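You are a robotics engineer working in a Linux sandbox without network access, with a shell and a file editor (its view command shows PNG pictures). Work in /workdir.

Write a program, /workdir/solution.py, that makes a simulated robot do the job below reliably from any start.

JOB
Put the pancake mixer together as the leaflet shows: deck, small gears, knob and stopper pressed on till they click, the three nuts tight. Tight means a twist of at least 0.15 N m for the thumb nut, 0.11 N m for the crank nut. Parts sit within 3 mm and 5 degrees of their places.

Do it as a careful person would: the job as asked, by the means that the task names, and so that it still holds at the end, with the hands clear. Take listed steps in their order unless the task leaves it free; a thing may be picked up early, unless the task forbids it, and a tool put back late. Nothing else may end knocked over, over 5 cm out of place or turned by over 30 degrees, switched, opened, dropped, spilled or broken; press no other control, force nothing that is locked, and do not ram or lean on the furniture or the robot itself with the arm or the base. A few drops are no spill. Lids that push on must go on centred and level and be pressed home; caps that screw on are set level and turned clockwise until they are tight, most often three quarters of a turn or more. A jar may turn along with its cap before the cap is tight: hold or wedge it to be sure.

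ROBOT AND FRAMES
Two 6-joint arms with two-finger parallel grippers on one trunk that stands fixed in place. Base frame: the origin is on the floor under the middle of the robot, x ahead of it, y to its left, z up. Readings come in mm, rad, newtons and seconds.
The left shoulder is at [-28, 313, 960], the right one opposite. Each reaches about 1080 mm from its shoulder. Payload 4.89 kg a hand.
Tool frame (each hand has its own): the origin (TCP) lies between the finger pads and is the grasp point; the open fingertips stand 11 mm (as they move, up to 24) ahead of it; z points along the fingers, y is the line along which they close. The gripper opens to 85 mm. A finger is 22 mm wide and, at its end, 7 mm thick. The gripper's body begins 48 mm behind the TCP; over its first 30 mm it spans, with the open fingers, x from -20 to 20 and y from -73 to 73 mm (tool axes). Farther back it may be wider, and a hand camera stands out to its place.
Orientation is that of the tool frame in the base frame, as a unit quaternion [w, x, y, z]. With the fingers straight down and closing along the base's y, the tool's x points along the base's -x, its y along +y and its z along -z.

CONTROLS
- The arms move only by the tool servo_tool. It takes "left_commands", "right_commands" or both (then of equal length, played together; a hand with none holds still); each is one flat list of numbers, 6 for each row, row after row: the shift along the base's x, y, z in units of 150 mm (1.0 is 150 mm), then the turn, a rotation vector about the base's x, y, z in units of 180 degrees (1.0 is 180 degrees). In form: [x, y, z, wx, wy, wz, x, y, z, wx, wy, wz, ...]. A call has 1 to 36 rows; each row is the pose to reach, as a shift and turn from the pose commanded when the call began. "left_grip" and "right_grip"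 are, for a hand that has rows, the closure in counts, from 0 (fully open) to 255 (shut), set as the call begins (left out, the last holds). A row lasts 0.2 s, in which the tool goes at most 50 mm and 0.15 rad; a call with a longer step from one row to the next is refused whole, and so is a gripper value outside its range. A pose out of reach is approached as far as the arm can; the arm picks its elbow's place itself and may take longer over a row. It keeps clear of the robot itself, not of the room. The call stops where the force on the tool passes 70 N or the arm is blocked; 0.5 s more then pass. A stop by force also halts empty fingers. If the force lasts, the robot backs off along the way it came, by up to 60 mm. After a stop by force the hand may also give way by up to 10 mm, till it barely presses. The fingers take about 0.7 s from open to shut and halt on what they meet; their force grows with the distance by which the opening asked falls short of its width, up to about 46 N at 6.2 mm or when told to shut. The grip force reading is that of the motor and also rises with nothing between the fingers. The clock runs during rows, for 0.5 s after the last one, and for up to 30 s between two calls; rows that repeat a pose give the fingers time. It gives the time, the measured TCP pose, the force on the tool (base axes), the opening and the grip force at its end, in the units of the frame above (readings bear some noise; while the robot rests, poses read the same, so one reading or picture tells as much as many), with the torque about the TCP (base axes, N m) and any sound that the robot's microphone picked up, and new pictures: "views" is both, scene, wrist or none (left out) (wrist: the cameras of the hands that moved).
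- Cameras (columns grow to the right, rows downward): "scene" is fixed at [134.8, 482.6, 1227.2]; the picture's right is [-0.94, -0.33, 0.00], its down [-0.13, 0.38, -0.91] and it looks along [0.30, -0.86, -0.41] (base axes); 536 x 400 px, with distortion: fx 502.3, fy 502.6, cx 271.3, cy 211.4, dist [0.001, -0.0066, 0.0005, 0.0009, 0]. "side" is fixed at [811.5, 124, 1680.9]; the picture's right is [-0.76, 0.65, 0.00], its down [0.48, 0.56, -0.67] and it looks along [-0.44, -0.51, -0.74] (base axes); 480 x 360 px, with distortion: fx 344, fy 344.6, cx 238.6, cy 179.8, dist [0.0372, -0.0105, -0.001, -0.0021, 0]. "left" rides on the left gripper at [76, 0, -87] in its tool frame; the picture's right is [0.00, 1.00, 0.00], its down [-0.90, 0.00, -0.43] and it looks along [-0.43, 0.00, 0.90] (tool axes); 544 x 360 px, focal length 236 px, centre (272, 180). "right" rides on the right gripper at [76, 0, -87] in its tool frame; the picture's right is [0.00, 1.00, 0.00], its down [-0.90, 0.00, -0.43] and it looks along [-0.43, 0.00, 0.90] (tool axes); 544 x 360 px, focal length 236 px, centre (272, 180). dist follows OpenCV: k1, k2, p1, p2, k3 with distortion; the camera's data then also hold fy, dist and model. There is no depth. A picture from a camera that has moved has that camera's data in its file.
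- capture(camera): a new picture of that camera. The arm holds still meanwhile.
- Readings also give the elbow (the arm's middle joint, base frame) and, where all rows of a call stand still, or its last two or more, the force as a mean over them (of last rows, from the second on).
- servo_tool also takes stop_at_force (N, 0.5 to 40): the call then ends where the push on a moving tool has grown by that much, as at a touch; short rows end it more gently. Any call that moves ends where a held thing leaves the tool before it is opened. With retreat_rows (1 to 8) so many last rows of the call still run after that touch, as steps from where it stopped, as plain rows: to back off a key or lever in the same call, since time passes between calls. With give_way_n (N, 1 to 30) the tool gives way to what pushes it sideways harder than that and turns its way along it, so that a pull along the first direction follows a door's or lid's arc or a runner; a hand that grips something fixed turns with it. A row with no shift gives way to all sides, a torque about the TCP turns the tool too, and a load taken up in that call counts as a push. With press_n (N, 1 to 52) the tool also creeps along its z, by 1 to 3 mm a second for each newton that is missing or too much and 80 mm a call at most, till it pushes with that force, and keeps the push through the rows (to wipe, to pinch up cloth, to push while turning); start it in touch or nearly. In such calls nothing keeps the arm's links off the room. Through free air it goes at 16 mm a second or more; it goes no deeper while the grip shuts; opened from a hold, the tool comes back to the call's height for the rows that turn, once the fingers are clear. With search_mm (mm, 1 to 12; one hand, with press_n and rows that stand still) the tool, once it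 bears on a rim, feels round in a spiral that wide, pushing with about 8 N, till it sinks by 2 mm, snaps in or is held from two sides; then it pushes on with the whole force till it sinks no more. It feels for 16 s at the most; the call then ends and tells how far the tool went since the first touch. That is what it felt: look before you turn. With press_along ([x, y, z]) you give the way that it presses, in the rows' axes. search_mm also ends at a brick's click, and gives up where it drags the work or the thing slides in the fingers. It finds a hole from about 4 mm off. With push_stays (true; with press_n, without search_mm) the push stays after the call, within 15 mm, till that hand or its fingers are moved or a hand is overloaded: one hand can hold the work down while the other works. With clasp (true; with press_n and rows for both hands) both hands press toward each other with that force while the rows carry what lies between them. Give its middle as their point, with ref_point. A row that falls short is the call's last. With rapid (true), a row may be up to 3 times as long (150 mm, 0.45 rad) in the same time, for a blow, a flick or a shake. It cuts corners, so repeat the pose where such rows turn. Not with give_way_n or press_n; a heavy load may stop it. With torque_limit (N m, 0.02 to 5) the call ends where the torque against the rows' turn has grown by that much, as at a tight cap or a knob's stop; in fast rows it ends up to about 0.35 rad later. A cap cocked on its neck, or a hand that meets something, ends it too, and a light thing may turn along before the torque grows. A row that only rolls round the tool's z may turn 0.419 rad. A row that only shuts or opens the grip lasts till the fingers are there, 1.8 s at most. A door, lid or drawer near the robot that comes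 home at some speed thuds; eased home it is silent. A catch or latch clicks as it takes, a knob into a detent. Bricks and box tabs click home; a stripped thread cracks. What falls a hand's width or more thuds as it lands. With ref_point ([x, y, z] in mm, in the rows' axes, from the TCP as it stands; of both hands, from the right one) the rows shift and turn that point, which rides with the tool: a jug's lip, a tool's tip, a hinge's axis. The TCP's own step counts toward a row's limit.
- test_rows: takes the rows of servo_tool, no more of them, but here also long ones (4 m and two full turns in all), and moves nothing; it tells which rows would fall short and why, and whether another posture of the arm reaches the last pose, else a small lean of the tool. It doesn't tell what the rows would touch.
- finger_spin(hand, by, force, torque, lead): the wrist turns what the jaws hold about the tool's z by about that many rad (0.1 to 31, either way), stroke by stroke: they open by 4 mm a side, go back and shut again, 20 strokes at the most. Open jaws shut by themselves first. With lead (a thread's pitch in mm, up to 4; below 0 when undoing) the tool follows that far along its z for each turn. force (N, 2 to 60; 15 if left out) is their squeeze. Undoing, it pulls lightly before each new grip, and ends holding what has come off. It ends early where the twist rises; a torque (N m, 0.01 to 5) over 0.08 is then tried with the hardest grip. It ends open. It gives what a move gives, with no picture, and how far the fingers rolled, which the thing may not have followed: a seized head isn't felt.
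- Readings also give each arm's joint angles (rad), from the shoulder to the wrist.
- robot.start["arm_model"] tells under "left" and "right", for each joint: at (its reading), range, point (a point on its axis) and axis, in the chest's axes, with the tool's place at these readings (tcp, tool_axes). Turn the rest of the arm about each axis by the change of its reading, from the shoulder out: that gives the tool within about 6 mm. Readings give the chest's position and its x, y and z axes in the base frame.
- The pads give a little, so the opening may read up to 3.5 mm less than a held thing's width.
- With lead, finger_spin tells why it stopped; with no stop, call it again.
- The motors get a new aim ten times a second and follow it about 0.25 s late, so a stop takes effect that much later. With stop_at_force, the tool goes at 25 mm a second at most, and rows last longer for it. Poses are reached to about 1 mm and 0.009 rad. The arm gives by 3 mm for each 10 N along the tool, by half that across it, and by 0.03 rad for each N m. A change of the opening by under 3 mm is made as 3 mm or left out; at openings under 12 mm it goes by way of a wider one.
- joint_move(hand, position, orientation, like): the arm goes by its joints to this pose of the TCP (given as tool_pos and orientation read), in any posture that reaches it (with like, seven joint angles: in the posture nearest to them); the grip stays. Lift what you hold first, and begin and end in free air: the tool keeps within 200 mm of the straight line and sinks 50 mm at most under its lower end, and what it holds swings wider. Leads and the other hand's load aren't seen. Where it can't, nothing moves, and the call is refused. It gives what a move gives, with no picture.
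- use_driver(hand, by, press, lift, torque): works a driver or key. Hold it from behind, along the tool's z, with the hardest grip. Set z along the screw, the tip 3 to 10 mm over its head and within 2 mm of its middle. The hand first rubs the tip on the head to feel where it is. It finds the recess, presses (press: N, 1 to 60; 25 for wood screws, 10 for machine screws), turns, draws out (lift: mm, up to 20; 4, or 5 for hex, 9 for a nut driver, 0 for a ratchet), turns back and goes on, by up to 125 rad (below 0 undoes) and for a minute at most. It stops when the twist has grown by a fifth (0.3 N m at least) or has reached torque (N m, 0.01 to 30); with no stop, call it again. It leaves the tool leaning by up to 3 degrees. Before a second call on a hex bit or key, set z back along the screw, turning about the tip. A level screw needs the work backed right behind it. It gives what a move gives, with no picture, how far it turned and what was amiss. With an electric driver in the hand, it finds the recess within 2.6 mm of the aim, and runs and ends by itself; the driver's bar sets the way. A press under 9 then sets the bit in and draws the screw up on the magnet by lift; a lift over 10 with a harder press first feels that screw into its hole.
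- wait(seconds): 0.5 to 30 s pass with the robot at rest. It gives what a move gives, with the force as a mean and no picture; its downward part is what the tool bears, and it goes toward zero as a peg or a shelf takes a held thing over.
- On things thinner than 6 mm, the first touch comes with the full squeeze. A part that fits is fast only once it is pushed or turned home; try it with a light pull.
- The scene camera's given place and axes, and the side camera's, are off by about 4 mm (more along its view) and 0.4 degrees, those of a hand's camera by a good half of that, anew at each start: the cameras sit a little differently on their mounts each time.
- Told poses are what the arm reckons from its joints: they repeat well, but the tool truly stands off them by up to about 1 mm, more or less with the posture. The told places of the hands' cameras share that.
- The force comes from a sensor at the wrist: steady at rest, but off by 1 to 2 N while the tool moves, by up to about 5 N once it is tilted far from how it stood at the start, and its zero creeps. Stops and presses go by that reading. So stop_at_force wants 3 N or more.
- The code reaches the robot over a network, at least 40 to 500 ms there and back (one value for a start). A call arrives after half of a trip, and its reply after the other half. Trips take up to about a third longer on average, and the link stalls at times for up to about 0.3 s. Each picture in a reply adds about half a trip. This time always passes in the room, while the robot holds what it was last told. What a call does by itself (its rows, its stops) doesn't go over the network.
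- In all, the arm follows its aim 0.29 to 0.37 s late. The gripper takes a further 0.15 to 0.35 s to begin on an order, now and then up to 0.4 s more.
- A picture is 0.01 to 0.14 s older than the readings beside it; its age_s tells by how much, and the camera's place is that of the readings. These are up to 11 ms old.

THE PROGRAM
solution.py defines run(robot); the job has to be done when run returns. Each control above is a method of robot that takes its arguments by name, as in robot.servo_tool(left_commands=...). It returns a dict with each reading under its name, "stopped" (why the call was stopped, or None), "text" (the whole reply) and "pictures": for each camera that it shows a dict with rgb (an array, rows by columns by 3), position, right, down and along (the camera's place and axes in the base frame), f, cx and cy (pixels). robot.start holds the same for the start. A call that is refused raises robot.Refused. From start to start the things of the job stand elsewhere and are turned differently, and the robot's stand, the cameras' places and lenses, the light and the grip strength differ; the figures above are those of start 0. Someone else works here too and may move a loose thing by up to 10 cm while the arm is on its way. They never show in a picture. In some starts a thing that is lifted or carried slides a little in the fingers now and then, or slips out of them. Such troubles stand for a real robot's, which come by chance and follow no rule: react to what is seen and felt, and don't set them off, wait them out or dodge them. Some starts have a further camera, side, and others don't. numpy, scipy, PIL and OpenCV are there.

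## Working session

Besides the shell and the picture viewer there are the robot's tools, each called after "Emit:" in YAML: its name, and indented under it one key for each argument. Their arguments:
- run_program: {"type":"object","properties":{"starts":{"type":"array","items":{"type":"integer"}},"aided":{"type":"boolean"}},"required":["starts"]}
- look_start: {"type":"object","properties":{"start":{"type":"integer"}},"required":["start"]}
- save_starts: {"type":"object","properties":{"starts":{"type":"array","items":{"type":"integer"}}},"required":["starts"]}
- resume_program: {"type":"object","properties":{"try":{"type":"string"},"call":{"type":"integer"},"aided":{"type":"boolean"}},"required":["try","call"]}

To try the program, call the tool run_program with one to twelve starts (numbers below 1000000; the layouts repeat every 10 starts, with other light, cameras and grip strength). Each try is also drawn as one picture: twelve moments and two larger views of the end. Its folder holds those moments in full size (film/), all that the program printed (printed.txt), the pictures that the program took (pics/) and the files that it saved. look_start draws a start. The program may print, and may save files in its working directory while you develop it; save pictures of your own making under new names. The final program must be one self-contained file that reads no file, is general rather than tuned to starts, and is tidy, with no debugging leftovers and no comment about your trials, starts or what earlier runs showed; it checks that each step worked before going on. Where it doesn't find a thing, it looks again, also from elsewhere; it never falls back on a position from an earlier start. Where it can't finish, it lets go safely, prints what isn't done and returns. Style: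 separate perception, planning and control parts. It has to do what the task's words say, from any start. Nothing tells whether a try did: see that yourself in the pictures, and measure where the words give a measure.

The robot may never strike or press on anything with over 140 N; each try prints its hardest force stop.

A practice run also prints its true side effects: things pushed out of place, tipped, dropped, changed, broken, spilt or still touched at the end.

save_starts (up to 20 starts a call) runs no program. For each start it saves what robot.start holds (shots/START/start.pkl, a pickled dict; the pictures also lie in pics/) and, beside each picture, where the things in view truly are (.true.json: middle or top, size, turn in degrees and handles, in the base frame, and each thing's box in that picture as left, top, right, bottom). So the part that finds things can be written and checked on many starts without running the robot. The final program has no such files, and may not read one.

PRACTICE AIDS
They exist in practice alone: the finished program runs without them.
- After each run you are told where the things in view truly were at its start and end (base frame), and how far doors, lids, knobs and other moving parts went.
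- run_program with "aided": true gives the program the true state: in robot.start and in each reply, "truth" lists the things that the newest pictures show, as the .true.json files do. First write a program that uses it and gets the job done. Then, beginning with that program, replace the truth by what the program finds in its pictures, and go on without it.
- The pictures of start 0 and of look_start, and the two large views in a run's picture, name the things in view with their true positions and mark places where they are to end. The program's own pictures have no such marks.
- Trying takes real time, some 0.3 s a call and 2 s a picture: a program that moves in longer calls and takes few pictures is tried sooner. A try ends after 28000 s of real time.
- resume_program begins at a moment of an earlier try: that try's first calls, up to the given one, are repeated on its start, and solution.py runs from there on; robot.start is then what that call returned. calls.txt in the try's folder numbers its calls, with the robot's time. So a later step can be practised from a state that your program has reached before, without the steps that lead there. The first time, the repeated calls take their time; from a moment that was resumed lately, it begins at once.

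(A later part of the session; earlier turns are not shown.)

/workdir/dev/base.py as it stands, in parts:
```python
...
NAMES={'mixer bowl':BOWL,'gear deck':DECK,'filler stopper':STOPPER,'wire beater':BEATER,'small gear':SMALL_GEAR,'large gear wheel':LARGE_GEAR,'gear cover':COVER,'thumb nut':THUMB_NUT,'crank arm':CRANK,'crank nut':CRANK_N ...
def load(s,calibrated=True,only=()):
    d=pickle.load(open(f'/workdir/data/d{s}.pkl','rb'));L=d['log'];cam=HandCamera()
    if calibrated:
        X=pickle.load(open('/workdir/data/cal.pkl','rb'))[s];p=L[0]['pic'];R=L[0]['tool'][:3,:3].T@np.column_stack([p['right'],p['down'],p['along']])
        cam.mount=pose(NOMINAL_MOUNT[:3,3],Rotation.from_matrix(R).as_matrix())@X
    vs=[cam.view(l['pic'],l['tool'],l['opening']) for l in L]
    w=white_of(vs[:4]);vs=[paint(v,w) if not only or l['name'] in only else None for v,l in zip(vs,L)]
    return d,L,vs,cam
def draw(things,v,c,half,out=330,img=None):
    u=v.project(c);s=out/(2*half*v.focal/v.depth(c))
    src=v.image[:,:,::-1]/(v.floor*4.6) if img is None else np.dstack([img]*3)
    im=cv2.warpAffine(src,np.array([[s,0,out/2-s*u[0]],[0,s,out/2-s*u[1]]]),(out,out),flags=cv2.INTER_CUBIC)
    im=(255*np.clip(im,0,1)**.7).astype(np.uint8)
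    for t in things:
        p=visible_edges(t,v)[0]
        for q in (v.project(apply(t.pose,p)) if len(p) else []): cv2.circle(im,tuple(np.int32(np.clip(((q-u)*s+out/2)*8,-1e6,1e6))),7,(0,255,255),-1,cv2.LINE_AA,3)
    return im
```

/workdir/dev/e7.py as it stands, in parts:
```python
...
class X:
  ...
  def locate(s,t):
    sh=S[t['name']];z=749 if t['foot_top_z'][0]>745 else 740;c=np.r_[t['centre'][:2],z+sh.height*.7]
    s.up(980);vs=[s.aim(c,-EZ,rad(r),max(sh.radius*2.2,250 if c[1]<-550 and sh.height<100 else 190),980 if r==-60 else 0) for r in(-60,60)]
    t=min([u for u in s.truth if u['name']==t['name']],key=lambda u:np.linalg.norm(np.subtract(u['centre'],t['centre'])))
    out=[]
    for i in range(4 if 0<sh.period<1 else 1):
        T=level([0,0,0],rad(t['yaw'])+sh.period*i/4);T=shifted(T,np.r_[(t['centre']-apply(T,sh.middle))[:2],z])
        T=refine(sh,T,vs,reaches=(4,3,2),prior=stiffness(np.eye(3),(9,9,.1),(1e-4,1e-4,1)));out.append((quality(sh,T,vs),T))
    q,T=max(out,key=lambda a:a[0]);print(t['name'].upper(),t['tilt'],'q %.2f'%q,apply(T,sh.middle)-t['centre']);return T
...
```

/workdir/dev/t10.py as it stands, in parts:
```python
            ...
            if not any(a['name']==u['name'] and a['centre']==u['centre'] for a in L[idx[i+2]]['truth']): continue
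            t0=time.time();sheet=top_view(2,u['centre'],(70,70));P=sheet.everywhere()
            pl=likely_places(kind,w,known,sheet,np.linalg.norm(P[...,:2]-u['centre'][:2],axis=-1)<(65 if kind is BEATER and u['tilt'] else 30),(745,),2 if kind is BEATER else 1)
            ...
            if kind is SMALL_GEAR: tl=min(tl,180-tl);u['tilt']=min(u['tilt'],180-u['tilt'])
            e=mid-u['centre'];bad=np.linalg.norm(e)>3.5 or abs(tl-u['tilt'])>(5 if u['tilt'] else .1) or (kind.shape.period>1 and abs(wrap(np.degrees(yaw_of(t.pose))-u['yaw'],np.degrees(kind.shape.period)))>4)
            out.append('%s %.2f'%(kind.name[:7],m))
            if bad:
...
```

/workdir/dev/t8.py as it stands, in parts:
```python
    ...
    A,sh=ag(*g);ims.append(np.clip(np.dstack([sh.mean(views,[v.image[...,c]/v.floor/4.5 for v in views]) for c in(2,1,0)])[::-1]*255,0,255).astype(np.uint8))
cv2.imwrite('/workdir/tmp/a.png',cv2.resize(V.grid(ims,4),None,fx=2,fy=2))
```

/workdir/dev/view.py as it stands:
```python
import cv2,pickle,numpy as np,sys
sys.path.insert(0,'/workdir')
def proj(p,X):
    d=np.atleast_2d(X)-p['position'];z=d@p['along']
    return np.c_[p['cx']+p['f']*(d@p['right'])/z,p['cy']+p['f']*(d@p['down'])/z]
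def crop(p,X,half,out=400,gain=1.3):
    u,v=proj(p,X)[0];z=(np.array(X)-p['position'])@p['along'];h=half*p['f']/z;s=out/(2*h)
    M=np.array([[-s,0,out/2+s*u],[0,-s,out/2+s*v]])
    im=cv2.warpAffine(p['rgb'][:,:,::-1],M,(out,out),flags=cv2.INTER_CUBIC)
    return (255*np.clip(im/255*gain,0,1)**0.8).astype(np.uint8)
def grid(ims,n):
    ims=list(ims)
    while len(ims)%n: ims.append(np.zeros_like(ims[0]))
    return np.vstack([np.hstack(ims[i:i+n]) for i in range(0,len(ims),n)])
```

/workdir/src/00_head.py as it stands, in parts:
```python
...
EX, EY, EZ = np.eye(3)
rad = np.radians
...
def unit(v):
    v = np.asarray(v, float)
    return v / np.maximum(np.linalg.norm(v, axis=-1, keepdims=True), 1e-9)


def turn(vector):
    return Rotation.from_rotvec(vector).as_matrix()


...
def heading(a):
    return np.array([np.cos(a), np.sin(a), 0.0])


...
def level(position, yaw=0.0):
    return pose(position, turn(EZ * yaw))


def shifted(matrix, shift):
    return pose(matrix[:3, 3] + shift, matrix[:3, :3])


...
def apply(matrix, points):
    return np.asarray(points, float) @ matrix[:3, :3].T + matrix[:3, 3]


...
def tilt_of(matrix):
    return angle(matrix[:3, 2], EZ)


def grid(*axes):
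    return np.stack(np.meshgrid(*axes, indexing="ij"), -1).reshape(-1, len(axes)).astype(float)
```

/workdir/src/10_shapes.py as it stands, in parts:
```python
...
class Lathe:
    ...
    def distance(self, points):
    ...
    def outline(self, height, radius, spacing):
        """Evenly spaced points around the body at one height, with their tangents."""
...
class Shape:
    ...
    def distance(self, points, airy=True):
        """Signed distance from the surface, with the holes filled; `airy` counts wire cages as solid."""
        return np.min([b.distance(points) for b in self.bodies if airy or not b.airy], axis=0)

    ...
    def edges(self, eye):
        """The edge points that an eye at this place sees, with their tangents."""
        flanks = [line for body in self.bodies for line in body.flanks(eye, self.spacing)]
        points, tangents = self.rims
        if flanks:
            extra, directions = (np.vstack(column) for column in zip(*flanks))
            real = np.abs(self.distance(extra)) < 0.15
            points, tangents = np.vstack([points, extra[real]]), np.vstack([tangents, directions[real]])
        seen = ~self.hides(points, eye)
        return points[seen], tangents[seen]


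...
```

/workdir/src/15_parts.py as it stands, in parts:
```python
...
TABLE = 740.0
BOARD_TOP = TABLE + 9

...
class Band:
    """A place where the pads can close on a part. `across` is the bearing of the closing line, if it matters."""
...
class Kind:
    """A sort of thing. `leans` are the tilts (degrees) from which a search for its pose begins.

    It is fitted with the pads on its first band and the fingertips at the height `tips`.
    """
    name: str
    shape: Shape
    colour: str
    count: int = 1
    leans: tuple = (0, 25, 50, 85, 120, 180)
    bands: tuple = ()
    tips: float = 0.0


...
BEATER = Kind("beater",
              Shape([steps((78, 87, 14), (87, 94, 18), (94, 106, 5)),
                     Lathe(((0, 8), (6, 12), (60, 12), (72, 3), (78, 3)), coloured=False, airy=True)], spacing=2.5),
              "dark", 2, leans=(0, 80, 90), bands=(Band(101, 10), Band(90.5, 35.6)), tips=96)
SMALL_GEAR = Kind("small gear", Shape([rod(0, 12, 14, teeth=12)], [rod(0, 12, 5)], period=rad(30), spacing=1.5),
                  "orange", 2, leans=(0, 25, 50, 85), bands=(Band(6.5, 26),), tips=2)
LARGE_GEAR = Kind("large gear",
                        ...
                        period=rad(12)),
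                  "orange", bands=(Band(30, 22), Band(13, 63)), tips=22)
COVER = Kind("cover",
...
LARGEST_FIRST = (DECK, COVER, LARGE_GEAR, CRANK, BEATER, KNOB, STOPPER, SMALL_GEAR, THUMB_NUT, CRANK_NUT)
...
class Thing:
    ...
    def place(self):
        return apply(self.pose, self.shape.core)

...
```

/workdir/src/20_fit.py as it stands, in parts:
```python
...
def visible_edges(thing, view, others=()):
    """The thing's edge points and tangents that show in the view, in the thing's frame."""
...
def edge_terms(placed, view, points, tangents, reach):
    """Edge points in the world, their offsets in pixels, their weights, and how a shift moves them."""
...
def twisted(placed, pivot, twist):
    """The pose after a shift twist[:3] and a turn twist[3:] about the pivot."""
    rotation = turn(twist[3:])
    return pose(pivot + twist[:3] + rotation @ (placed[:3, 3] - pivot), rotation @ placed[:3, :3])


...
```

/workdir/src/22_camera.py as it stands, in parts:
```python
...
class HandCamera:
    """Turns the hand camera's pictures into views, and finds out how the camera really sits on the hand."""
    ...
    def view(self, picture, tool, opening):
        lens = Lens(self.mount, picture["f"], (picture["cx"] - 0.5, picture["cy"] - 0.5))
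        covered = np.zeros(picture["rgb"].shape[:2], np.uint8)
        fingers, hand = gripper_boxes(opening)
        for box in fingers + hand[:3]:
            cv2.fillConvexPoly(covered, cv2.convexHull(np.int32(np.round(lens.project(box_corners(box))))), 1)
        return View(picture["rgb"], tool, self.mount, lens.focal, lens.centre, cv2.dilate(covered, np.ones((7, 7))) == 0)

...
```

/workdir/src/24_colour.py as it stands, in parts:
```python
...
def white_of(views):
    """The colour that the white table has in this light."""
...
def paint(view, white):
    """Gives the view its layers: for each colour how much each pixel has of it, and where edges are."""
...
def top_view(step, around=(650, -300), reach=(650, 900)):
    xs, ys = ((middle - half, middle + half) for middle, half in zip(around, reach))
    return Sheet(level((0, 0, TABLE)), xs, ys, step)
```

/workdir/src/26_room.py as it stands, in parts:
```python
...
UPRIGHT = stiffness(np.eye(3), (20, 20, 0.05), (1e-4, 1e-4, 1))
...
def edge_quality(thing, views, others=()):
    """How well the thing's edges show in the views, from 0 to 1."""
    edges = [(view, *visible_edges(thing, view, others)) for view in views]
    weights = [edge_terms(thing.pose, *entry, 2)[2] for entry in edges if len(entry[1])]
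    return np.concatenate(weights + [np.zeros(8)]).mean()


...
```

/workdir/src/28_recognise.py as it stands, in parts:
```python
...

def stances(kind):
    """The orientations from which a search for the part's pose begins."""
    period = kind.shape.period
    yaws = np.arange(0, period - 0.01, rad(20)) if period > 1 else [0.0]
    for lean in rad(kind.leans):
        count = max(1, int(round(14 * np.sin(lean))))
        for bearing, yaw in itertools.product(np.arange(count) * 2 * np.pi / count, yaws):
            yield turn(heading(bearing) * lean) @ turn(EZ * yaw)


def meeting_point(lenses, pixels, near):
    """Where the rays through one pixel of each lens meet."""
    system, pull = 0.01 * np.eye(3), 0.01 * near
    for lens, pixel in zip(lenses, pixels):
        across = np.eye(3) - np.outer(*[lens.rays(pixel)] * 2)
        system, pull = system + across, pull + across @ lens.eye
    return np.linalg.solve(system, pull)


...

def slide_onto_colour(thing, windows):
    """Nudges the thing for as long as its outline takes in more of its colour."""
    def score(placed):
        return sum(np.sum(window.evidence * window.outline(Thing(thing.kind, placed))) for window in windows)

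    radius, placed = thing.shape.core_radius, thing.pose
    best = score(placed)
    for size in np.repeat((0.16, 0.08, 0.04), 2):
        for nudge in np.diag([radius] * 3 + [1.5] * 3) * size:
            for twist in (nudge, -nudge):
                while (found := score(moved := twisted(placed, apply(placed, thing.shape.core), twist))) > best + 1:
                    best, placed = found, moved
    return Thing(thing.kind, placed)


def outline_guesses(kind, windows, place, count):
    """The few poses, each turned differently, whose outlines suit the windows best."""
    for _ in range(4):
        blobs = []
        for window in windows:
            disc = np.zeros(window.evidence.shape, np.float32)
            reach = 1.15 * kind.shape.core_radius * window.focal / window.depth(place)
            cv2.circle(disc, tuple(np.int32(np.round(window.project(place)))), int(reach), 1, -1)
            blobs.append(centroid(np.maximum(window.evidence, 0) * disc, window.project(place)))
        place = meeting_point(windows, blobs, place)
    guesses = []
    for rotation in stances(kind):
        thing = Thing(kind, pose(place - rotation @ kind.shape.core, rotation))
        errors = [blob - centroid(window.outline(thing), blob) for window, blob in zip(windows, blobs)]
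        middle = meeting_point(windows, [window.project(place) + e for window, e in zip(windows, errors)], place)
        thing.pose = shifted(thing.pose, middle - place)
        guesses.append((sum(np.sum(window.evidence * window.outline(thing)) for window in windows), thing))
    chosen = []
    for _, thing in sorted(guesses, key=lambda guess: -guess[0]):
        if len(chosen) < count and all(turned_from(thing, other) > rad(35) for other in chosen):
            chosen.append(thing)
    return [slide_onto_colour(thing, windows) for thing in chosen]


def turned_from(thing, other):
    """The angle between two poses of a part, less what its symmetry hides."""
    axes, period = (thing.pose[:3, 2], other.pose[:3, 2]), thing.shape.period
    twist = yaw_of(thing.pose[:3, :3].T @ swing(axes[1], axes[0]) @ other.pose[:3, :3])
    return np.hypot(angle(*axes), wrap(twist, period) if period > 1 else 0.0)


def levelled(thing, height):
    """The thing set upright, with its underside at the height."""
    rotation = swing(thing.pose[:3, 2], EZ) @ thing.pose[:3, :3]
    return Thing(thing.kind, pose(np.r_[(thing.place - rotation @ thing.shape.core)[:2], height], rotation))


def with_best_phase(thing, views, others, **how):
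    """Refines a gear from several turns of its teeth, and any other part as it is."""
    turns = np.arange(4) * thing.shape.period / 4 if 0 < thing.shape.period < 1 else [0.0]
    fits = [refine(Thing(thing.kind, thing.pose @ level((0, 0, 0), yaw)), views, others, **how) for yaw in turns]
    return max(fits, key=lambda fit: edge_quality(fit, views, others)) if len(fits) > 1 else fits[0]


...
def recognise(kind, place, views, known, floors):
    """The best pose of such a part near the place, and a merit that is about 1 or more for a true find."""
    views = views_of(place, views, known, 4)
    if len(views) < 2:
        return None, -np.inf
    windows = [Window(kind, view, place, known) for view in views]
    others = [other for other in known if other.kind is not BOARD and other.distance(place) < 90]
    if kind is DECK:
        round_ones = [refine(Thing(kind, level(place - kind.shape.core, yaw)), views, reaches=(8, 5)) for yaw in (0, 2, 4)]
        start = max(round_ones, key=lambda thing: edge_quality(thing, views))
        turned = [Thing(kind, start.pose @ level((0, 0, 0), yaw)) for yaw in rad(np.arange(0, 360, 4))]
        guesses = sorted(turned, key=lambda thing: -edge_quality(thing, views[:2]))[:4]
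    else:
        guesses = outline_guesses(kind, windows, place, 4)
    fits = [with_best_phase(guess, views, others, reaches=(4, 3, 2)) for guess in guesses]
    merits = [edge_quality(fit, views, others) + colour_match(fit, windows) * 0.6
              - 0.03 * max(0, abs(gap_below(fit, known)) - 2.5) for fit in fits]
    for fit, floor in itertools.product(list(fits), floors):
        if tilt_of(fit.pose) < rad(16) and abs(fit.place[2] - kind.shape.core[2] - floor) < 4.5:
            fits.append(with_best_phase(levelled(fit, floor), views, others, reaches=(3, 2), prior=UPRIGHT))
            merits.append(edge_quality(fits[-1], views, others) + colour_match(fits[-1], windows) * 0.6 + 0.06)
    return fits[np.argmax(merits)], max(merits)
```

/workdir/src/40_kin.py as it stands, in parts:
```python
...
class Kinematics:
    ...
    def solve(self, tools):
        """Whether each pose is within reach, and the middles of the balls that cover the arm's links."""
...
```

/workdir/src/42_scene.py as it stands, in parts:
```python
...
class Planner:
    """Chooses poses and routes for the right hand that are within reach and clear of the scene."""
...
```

```bash
cd /workdir; rm data/d?.pkl data/cal.pkl; for i in 0 1 2 3 4 5 6 7 8 9; do mv runs/01[23]_start2$i/log.pkl data/d$i.pkl; done; df -h . | tail -1
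python3 - <<'E'
p='/workdir/dev/base.py';s=open(p).read()
a=s.index('def load');b=s.index('def draw')
s=s[:a]+'''def load(s,calibrated=True,only=()):
    d=pickle.load(open(f'/workdir/data/d{s}.pkl' if isinstance(s,int) else s,'rb'));L=d['log'];cam=HandCamera()
    if calibrated: cam.mount=d['mount']
    w=white_of([cam.view(l['pic'],l['tool'],l['opening']) for l in L[:9]])
    return d,L,[paint(cam.view(l['pic'],l['tool'],l['opening']),w) if not only or l['name'] in only else None for l in L],cam
'''+s[b:]
open(p,'w').write(s)
p='/workdir/src/10_shapes.py';s=open(p).read()
s=s.replace('''        """The edge points that an eye at this place sees, with their tangents."""
''','''        """The edge points that an eye at this place sees, with their tangents."""
        far = np.linalg.norm(eye - self.middle)
        return self._edges(tuple(np.round((eye - self.middle) / far * 12)), round(5 * np.log(far)))

    @functools.lru_cache(maxsize=3000)
    def _edges(self, direction, log_distance):
        eye = self.middle + unit(direction) * np.exp(log_distance / 5)
''')
open(p,'w').write(s)
p='/workdir/src/15_parts.py';s=open(p).read()
s=s.replace("BOARD_TOP = TABLE + 9","BOARD_TOP = TABLE + 8.7").replace("leans: tuple = (0, 25, 50, 85, 120, 180)","leans: tuple = tuple(range(0, 181, 18))").replace("leans=(0, 25, 50, 85), bands=(Band(6.5, 26),)","leans=tuple(range(0, 91, 18)), bands=(Band(6.5, 23),)").replace("leans=(0, 80, 90)","leans=(0, 84)").replace("Band(13, 63)","Band(13, 59)")
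open(p,'w').write(s)
p='/workdir/src/28_recognise.py';s=open(p).read()
a=s.index('def stances');b=s.index('def meeting_point')
s=s[:a]+'''def stances(kind):
    """The orientations from which a search for the part's pose begins."""
    period = kind.shape.period
    yaws = np.arange(0, period - 0.01, rad(15)) if period > 1 else [0.0]
    for lean in rad(kind.leans):
        count = max(1, int(round((36 if kind is BEATER else 20) * np.sin(lean))))
        for bearing, yaw in itertools.product(np.arange(count) * 2 * np.pi / count, yaws):
            yield turn(heading(bearing) * lean) @ turn(EZ * yaw)


'''+s[b:]
a=s.index('def slide_onto_colour');b=s.index('def outline_guesses')
s=s[:a]+'''def slide_onto_colour(thing, windows):
    """Shifts the thing, and turns it on the spot, for as long as its outline takes in more of its colour."""
    def score(placed):
        return sum(np.sum(window.evidence * window.outline(Thing(thing.kind, placed))) for window in windows)

    shape, placed = thing.shape, thing.pose
    best = score(placed)
    for size in (0.12, 0.05):
        for nudge in size * np.diag([shape.core_radius] * 3 + [1] * 3)[[0, 1, 2] + [5] * (shape.period > 1)]:
            for twist in (nudge, -nudge):
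                while (found := score(moved := twisted(placed, apply(placed, shape.core), twist))) > best + 1:
                    best, placed = found, moved
    return Thing(thing.kind, placed)


'''+s[b:]
s=s.replace('''    chosen = []
    for _, thing in sorted(guesses, key=lambda guess: -guess[0]):
        if len(chosen) < count and all(turned_from(thing, other) > rad(35) for other in chosen):
            chosen.append(thing)
    return [slide_onto_colour(thing, windows) for thing in chosen]
''','''    ranked = [thing for _, thing in sorted(guesses, key=lambda guess: -guess[0])]
    upright = [thing for thing in ranked if tilt_of(thing.pose) < 0.01]
    return [slide_onto_colour(thing, windows) for thing in dict.fromkeys(upright[:2] + ranked[:count])]
''')
a=s.index('def turned_from');b=s.index('def levelled')
s=s[:a]+s[b:]
s=s.replace("turns = np.arange(4) * thing.shape.period / 4 if","turns = np.arange(3) * thing.shape.period / 3 if")
s=s.replace("outline_guesses(kind, windows, place, 4)","outline_guesses(kind, windows, place, 40 if kind.shape.radius < 20 else 12)")
s=s.replace('''    for fit, floor in itertools.product(list(fits), floors):
        if tilt_of(fit.pose) < rad(16) and abs(fit.place[2] - kind.shape.core[2] - floor) < 4.5:
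''','''    for index, floor in itertools.product(np.argsort(merits)[-3:], floors):
        fit = fits[index]
        if tilt_of(fit.pose) < rad(12) and abs(fit.place[2] - kind.shape.core[2] - floor) < 4.5:
''')
open(p,'w').write(s)
p='/workdir/dev/t10.py';s=open(p).read()
s=s.replace("top_view(2,u['centre'],(70,70))","top_view(2,u['centre'],(90,90))").replace("(5 if u['tilt'] else .1)","(4 if u['tilt'] else .1)").replace("np.linalg.norm(e)>3.5","np.linalg.norm(e)>2.5").replace("out.append('%s %.2f'%(kind.name[:7],m))","out.append('%s %.2f %.0fs'%(kind.name[:7],m,time.time()-t0))")
open(p,'w').write(s)
E
cd dev; export OMP_NUM_THREADS=1; (python3 t10.py a 0 2 4 6 8 > ../tmp/o1 2>&1 & python3 t10.py b 1 3 5 7 9 > ../tmp/o2 2>&1; wait); cat ../tmp/o1 ../tmp/o2
```

```text
/dev/vda        252G  2.7G   79G   4% /
Traceback (most recent call last):
  File "/workdir/dev/t10.py", line 14, in <module>
    res=[recognise(kind,p,w,known,(TABLE,BOARD_TOP)) for p in pl];res=[r for r in res if r[0]]
         ~~~~~~~~~^^^^^^^^^^^^^^^^^^^^^^^^^^^^^^^^^^
  File "/workdir/src/28_recognise.py", line 192, in recognise
    guesses = outline_guesses(kind, windows, place, 40 if kind.shape.radius < 20 else 12)
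  File "/workdir/src/28_recognise.py", line 148, in outline_guesses
    return [slide_onto_colour(thing, windows) for thing in dict.fromkeys(upright[:2] + ranked[:count])]
            ~~~~~~~~~~~~~~~~~^^^^^^^^^^^^^^^^
  File "/workdir/src/28_recognise.py", line 122, in slide_onto_colour
    for nudge in size * np.diag([shape.core_radius] * 3 + [1] * 3)[[0, 1, 2] + [5] * (shape.period > 1)]:
                                                                               ~~~~^~~~~~~~~~~~~~~~~~~~
TypeError: can't multiply sequence by non-int of type 'numpy.bool'
1 cover       [0.2 0.6 0.7] tilt 1/0 yaw 103/-77 m 1.24 q 0.73 gap 0.3 0.7s
Traceback (most recent call last):
  File "/workdir/dev/t10.py", line 14, in <module>
    res=[recognise(kind,p,w,known,(TABLE,BOARD_TOP)) for p in pl];res=[r for r in res if r[0]]
         ~~~~~~~~~^^^^^^^^^^^^^^^^^^^^^^^^^^^^^^^^^^
  File "/workdir/src/28_recognise.py", line 192, in recognise
    guesses = outline_guesses(kind, windows, place, 40 if kind.shape.radius < 20 else 12)
  File "/workdir/src/28_recognise.py", line 148, in outline_guesses
    return [slide_onto_colour(thing, windows) for thing in dict.fromkeys(upright[:2] + ranked[:count])]
            ~~~~~~~~~~~~~~~~~^^^^^^^^^^^^^^^^
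  File "/workdir/src/28_recognise.py", line 122, in slide_onto_colour
    for nudge in size * np.diag([shape.core_radius] * 3 + [1] * 3)[[0, 1, 2] + [5] * (shape.period > 1)]:
                                                                               ~~~~^~~~~~~~~~~~~~~~~~~~
TypeError: can't multiply sequence by non-int of type 'numpy.bool'
```

```bash
cd /workdir; sed -i 's/\[5\] \* (shape.period > 1)/[5] * int(shape.period > 1)/; s/windows) \* 0.6 + 0.06)/windows) * 0.6 + 0.1)/' src/28_recognise.py
cd dev; export OMP_NUM_THREADS=1; (python3 t10.py a 0 2 4 6 8 > ../tmp/o1 2>&1 & python3 t10.py b 1 3 5 7 9 > ../tmp/o2 2>&1; wait); cat ../tmp/o1 ../tmp/o2
```

```text
0 large gear  [-0.5 -0.5  1. ] tilt 0/0 yaw 9/21 m 1.11 q 0.73 gap 1.0 1.4s
0 beater      [ 1.5  0.6 -2.3] tilt 83/86 yaw -44/-82 m 0.94 q 0.56 gap -4.3 0.6s
0 knob        [ 0.1  0.1 -1. ] tilt 1/0 yaw 0/135 m 1.13 q 0.76 gap -1.6 1.0s
0 thumb nut   [ 0.1  0.3 -1.4] tilt 5/0 yaw -0/124 m 0.89 q 0.59 gap -1.7 0.9s
   0 deck 1.08 1s, cover 1.28 1s, large g 1.11 1s, crank a 1.07 1s, beater 1.10 1s, beater 0.94 1s, knob 1.13 1s, stopper 1.33 1s, small g 1.00 2s, small g 1.12 2s, thumb n 0.97 1s, thumb n 0.89 1s
2 beater      [ 1.3 -1.2 -2.5] tilt 85/87 yaw 10/-5 m 0.83 q 0.41 gap -2.8 0.4s
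2 beater      [ 2.7  1.9 -2.5] tilt 84/86 yaw -0/-89 m 0.84 q 0.47 gap -3.2 0.8s
2 knob        [-0.3  0.7 -1.5] tilt 0/0 yaw 0/-57 m 1.04 q 0.66 gap -1.9 1.1s
2 thumb nut   [ 0.3  1.3 -1.8] tilt 8/0 yaw -0/-92 m 0.95 q 0.51 gap -2.1 1.2s
2 thumb nut   [ 0.2  0.2 -1.5] tilt 7/0 yaw 0/62 m 0.95 q 0.57 gap -2.0 1.5s
   2 deck 1.26 1s, cover 1.29 1s, large g 0.83 2s, crank a 0.99 1s, beater 0.83 0s, beater 0.84 1s, knob 1.04 1s, stopper 1.17 1s, small g 1.07 3s, small g 0.85 3s, thumb n 0.95 1s, thumb n 0.95 1s, crank n 0.85 1s
4 crank arm   [0.6 0.4 1.4] tilt 1/0 yaw 167/167 m 1.05 q 0.67 gap 1.2 0.9s
4 thumb nut   [ 0.3  0.1 -1.2] tilt 6/0 yaw -0/139 m 0.85 q 0.58 gap -1.6 1.1s
   4 deck 0.93 1s, cover 1.28 1s, large g 0.93 2s, crank a 1.05 1s, beater 0.97 1s, beater 1.01 1s, knob 0.88 1s, stopper 1.25 1s, small g 0.94 3s, small g 1.02 2s, thumb n 0.85 1s, thumb n 0.88 1s, crank n 0.71 1s
6 large gear  [-0.4 -0.2  1. ] tilt 0/0 yaw 8/-89 m 1.09 q 0.66 gap 1.1 1.7s
6 crank arm   [ 0.3 -0.2  1.6] tilt 1/0 yaw -90/-90 m 1.07 q 0.68 gap 1.4 0.8s
6 beater      [0.5 0.6 0.9] tilt 1/0 yaw -0/-75 m 0.98 q 0.61 gap 0.9 0.8s
6 beater      [ 1.9 -0.6 -2.2] tilt 84/86 yaw -49/97 m 0.89 q 0.48 gap -3.2 0.7s
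6 knob        [ 0.2  0.3 -0.8] tilt 1/0 yaw -0/-145 m 1.03 q 0.71 gap -1.4 1.3s
6 thumb nut   [ 0.1  0.1 -1.5] tilt 5/0 yaw -0/179 m 0.82 q 0.58 gap -1.9 1.2s
   6 deck 1.30 1s, cover 1.34 1s, large g 1.09 2s, crank a 1.07 1s, beater 0.98 1s, beater 0.89 1s, knob 1.03 1s, stopper 1.20 1s, small g 1.06 3s, small g 0.70 2s, thumb n 0.96 1s, thumb n 0.82 1s, crank n 0.59 1s
8 crank arm   [ 0.4 -0.4  1.9] tilt 1/0 yaw 167/167 m 1.05 q 0.67 gap 1.5 0.8s
8 beater      [-0.  -0.9  1.3] tilt 1/0 yaw 0/-86 m 0.97 q 0.61 gap 1.2 1.0s
8 knob        [ 0.3 -0.5 -0.8] tilt 1/0 yaw -0/25 m 1.06 q 0.73 gap -1.4 1.3s
   8 deck 1.18 1s, cover 1.26 1s, crank a 1.05 1s, beater 0.97 1s, beater 0.83 1s, knob 1.06 1s, stopper 1.02 1s, small g 1.04 3s, small g 1.10 3s, thumb n 0.96 1s, thumb n 0.87 1s, crank n 0.76 1s
1 crank arm   [0.4 0.5 1.5] tilt 1/0 yaw -64/-64 m 1.04 q 0.67 gap 1.2 0.7s
1 small gear  [-1.4 -0.8  0.5] tilt 0/0 yaw 29/149 m 0.94 q 0.78 gap 0.4 2.4s
1 crank nut   [-1.9  0.7  0.8] tilt 46/30 yaw 7/160 m 0.52 q 0.35 gap -1.3 1.0s
   1 deck 1.15 1s, cover 1.26 1s, large g 1.06 1s, crank a 1.04 1s, beater 0.89 1s, beater 1.10 1s, knob 0.95 1s, stopper 1.28 1s, small g 0.94 2s, small g 0.98 2s, thumb n 0.99 1s, thumb n 1.07 1s, crank n 0.52 1s
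3 large gear  [ 0.1 -0.1  1.3] tilt 0/0 yaw 0/-24 m 1.16 q 0.71 gap -0.6 1.7s
3 beater      [-0.8  0.2  1.7] tilt 1/0 yaw 0/-90 m 0.93 q 0.62 gap 1.5 0.9s
3 small gear  [-0.6 -0.2  0.8] tilt 0/0 yaw 18/78 m 1.07 q 0.78 gap 0.8 2.8s
3 small gear  [-0.7  0.2  0.6] tilt 0/0 yaw -9/81 m 1.09 q 0.77 gap 0.5 2.8s
   3 deck 0.92 1s, cover 1.29 1s, large g 1.16 2s, crank a 1.06 1s, beater 0.97 1s, beater 0.93 1s, knob 0.85 1s, stopper 1.28 1s, small g 1.07 3s, small g 1.09 3s, thumb n 1.03 1s, thumb n 1.05 1s, crank n 1.14 1s
5 crank arm   [-0.2 -0.2  1.8] tilt 3/0 yaw 161/160 m 1.03 q 0.60 gap 1.2 0.8s
5 thumb nut   [-0.3 -0.2 -1.6] tilt 6/0 yaw -0/56 m 0.95 q 0.60 gap -2.0 1.0s
5 crank nut   [-0.3  0.5  0.1] tilt 41/30 yaw -1/27 m 0.49 q 0.34 gap -1.6 1.1s
   5 deck 0.91 1s, cover 1.24 1s, large g 0.85 2s, crank a 1.03 1s, beater 0.88 1s, beater 0.86 1s, stopper 0.95 1s, small g 0.96 2s, small g 1.01 2s, thumb n 0.95 1s, thumb n 0.91 1s, crank n 0.49 1s
7 crank arm   [ 0.3 -0.1  0.8] tilt 0/0 yaw -86/-86 m 1.08 q 0.68 gap 0.7 0.9s
7 knob        [ 0.6 -0.4 -1.9] tilt 0/0 yaw 0/102 m 1.13 q 0.77 gap -2.4 1.5s
7 thumb nut   [ 0.2 -0.3 -2. ] tilt 5/0 yaw 0/-133 m 0.91 q 0.58 gap -2.4 1.2s
   7 deck 1.19 1s, cover 1.36 1s, large g 1.23 2s, crank a 1.08 1s, beater 0.94 1s, beater 1.04 1s, knob 1.13 2s, stopper 1.21 1s, small g 1.17 3s, small g 1.08 2s, thumb n 0.96 1s, thumb n 0.91 1s, crank n 0.66 1s
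9 knob        [-0.3 -0.2 -1.4] tilt 0/0 yaw -0/19 m 1.18 q 0.76 gap -2.0 1.3s
9 thumb nut   [-0.4  0.6 -1.3] tilt 7/0 yaw -1/-117 m 1.09 q 0.61 gap -1.5 1.1s
9 thumb nut   [-0.5 -0.2 -1. ] tilt 7/0 yaw 0/-14 m 0.98 q 0.56 gap -1.7 1.2s
   9 deck 1.15 1s, cover 1.24 1s, large g 1.10 2s, crank a 1.11 1s, beater 1.17 1s, beater 1.23 1s, knob 1.18 1s, stopper 1.27 1s, small g 1.13 3s, small g 1.09 2s, thumb n 1.09 1s, thumb n 0.98 1s, crank n 0.95 1s
```

```bash
cd /workdir/dev; cat > t11.py <<'E'
from base import *
import os
def dimfit(kind,cases):
    sh=kind.shape;keys={};N=100;H=np.zeros((N,N));g=np.zeros(N);cnt=np.zeros(N);wsum=np.zeros(N);lathes=sh.bodies+sh.holes
    for th,vs in cases:
        T=th.pose;rows=[];o=[];w=[]
        for v in vs:
            p,t=visible_edges(th,v)
            if len(p)<5: continue
            W,off,wt,gain=edge_terms(T,v,p,t,3);gl=gain@T[:3,:3]
            R=np.zeros((len(p),N+3));R[:,N:]=np.c_[gain[:,:2],np.cross(W-T[:3,3],gain)[:,2]]
            d=np.abs([l.distance(p) for l in lathes]);d[:len(sh.bodies)]+=.01
            for i in range(len(p)):
                side=abs(t[i,2])>.1;li=int(np.argmin(d[:,i]));l=lathes[li];pr=np.array(l.profile);c=np.array(l.at,float)
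                if l.to: e=np.subtract(l.to,l.at);c=c+np.clip((p[i,:2]-c)@e/(e@e),0,1)*e
                if l.spread: c=np.clip(p[i,:2],-np.array(l.spread),l.spread)
                rr=np.linalg.norm(p[i,:2]-c);out=np.r_[(p[i,:2]-c)/rr,0]
                if side: j=np.searchsorted(pr[:,0],p[i,2])-1;k=(li,'side',round(pr[j,0],1),round(pr[j+1,0],1))
                else: j=np.argmin(np.abs(pr[:,0]-p[i,2])*10+np.abs(pr[:,1]-rr)*.1);k=(li,'rim',round(pr[j,0],1),round(pr[j,1],1));R[i,keys.setdefault(k+('z',),len(keys))]=gl[i,2]
                a=keys.setdefault(k+('r',),len(keys));R[i,a]=gl[i]@out;cnt[a]+=1;wsum[a]+=wt[i]
            rows.append(R);o.append(off);w.append(wt)
        R=np.vstack(rows);o=np.concatenate(o);w=np.concatenate(w);M=R.T@(R*w[:,None]);b=R.T@(w*o)
        K=np.linalg.inv(M[N:,N:]+np.eye(3)*1e-2);H+=M[:N,:N]-M[:N,N:]@K@M[N:,:N];g+=b[:N]-M[:N,N:]@K@b[N:]
    x=np.linalg.solve(H+np.eye(N)*2,g)
    for k in sorted(keys):
        if k[-1]=='r' and cnt[keys[k]]>20: print('   ',*[a if isinstance(a,str) else float(a) for a in k[:-1]],'dr %.2f'%x[keys[k]],('dz %.2f'%x[keys[k[:-1]+('z',)]]) if k[1]=='rim' else '','n',int(cnt[keys[k]]),'w %.2f'%(wsum[keys[k]]/cnt[keys[k]]))
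kinds=[k for k in LARGEST_FIRST if any(a in k.name for a in sys.argv[1:])];cases={k:[] for k in kinds}
for s in range(10):
    d,L,vs,cam=load(s,True,[n for n,k in NAMES.items() if k in kinds])
    for kind in kinds:
        idx=[i for i,l in enumerate(L) if NAMES.get(l['name']) is kind]
        for i in range(0,len(idx),3):
            w=[vs[j] for j in idx[i:i+3]];u=L[idx[i]]['thing']
            if u['tilt'] or not any(a['name']==u['name'] and a['centre']==u['centre'] for a in L[idx[i+2]]['truth']): continue
            T=level([0,0,0],rad(u['yaw']));T=shifted(T,np.r_[(u['centre']-apply(T,kind.shape.middle))[:2],BOARD_TOP if u['foot_top_z'][0]>745 else TABLE])
            cases[kind].append((with_best_phase(Thing(kind,T),w,(),reaches=(3,2,2),prior=UPRIGHT),w))
ims=[]
for k,c in cases.items():
    print(k.name,len(c),np.round([edge_quality(*x) for x in c],2));dimfit(k,c)
    for t,w in sorted(c,key=lambda x:-edge_quality(*x))[:2]: ims+=[draw([t],w[0],t.place,k.shape.core_radius*1.25,400),draw([],w[1],t.place,k.shape.core_radius*1.25,400)]
cv2.imwrite('/workdir/tmp/a.png',V.grid(ims,4))
E
OMP_NUM_THREADS=1 python3 t11.py nut knob arm
```

```text
crank arm 7 [0.53 0.5  0.41 0.47 0.57 0.49 0.6 ]
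    0.0 rim 0.0 15.0 dr -0.23 dz 0.36 n 664 w 0.69
    0.0 rim 10.0 15.0 dr 0.04 dz 1.31 n 1674 w 0.63
    0.0 side 0.0 10.0 dr -0.04  n 188 w 0.78
    1.0 rim 28.0 5.0 dr -0.06 dz -0.67 n 252 w 0.66
    1.0 side 10.0 28.0 dr -0.19  n 294 w 0.64
    2.0 rim 0.0 9.3 dr 0.05 dz 0.80 n 229 w 0.61
    2.0 rim 10.0 9.3 dr -0.05 dz 1.74 n 483 w 0.57
knob 6 [0.55 0.47 0.58 0.48 0.58 0.51]
    0.0 rim 0.0 9.7 dr 0.31 dz 0.67 n 141 w 0.83
    0.0 rim 31.0 11.0 dr 0.08 dz -1.24 n 828 w 0.57
    0.0 side 0.0 8.0 dr 0.12  n 60 w 0.85
    0.0 side 8.0 20.0 dr 0.10  n 288 w 0.81
    0.0 side 20.0 26.0 dr 0.04  n 144 w 0.78
    0.0 side 26.0 31.0 dr -0.46  n 108 w 0.65
thumb nut 18 [0.53 0.48 0.46 0.55 0.43 0.48 0.52 0.5  0.47 0.44 0.44 0.47 0.49 0.45 0.53 0.48 0.54 0.48]
    0.0 rim 4.0 11.8 dr 0.04 dz -0.01 n 1377 w 0.71
    0.0 rim 15.5 11.8 dr -0.20 dz -0.20 n 2646 w 0.54
    0.0 side 4.0 15.5 dr 0.15  n 756 w 0.72
crank nut 4 [0.46 0.51 0.44 0.56]
    0.0 rim 0.0 13.5 dr -0.06 dz 1.29 n 358 w 0.63
    0.0 rim 2.5 11.8 dr 0.45 dz -0.46 n 308 w 0.31
    0.0 rim 2.5 13.5 dr 0.07 dz 0.29 n 426 w 0.78
    0.0 rim 15.5 11.8 dr -0.18 dz 0.35 n 588 w 0.63
    0.0 side 0.0 2.5 dr -0.14  n 24 w 0.75
    0.0 side 2.5 15.5 dr 0.47  n 192 w 0.35
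```

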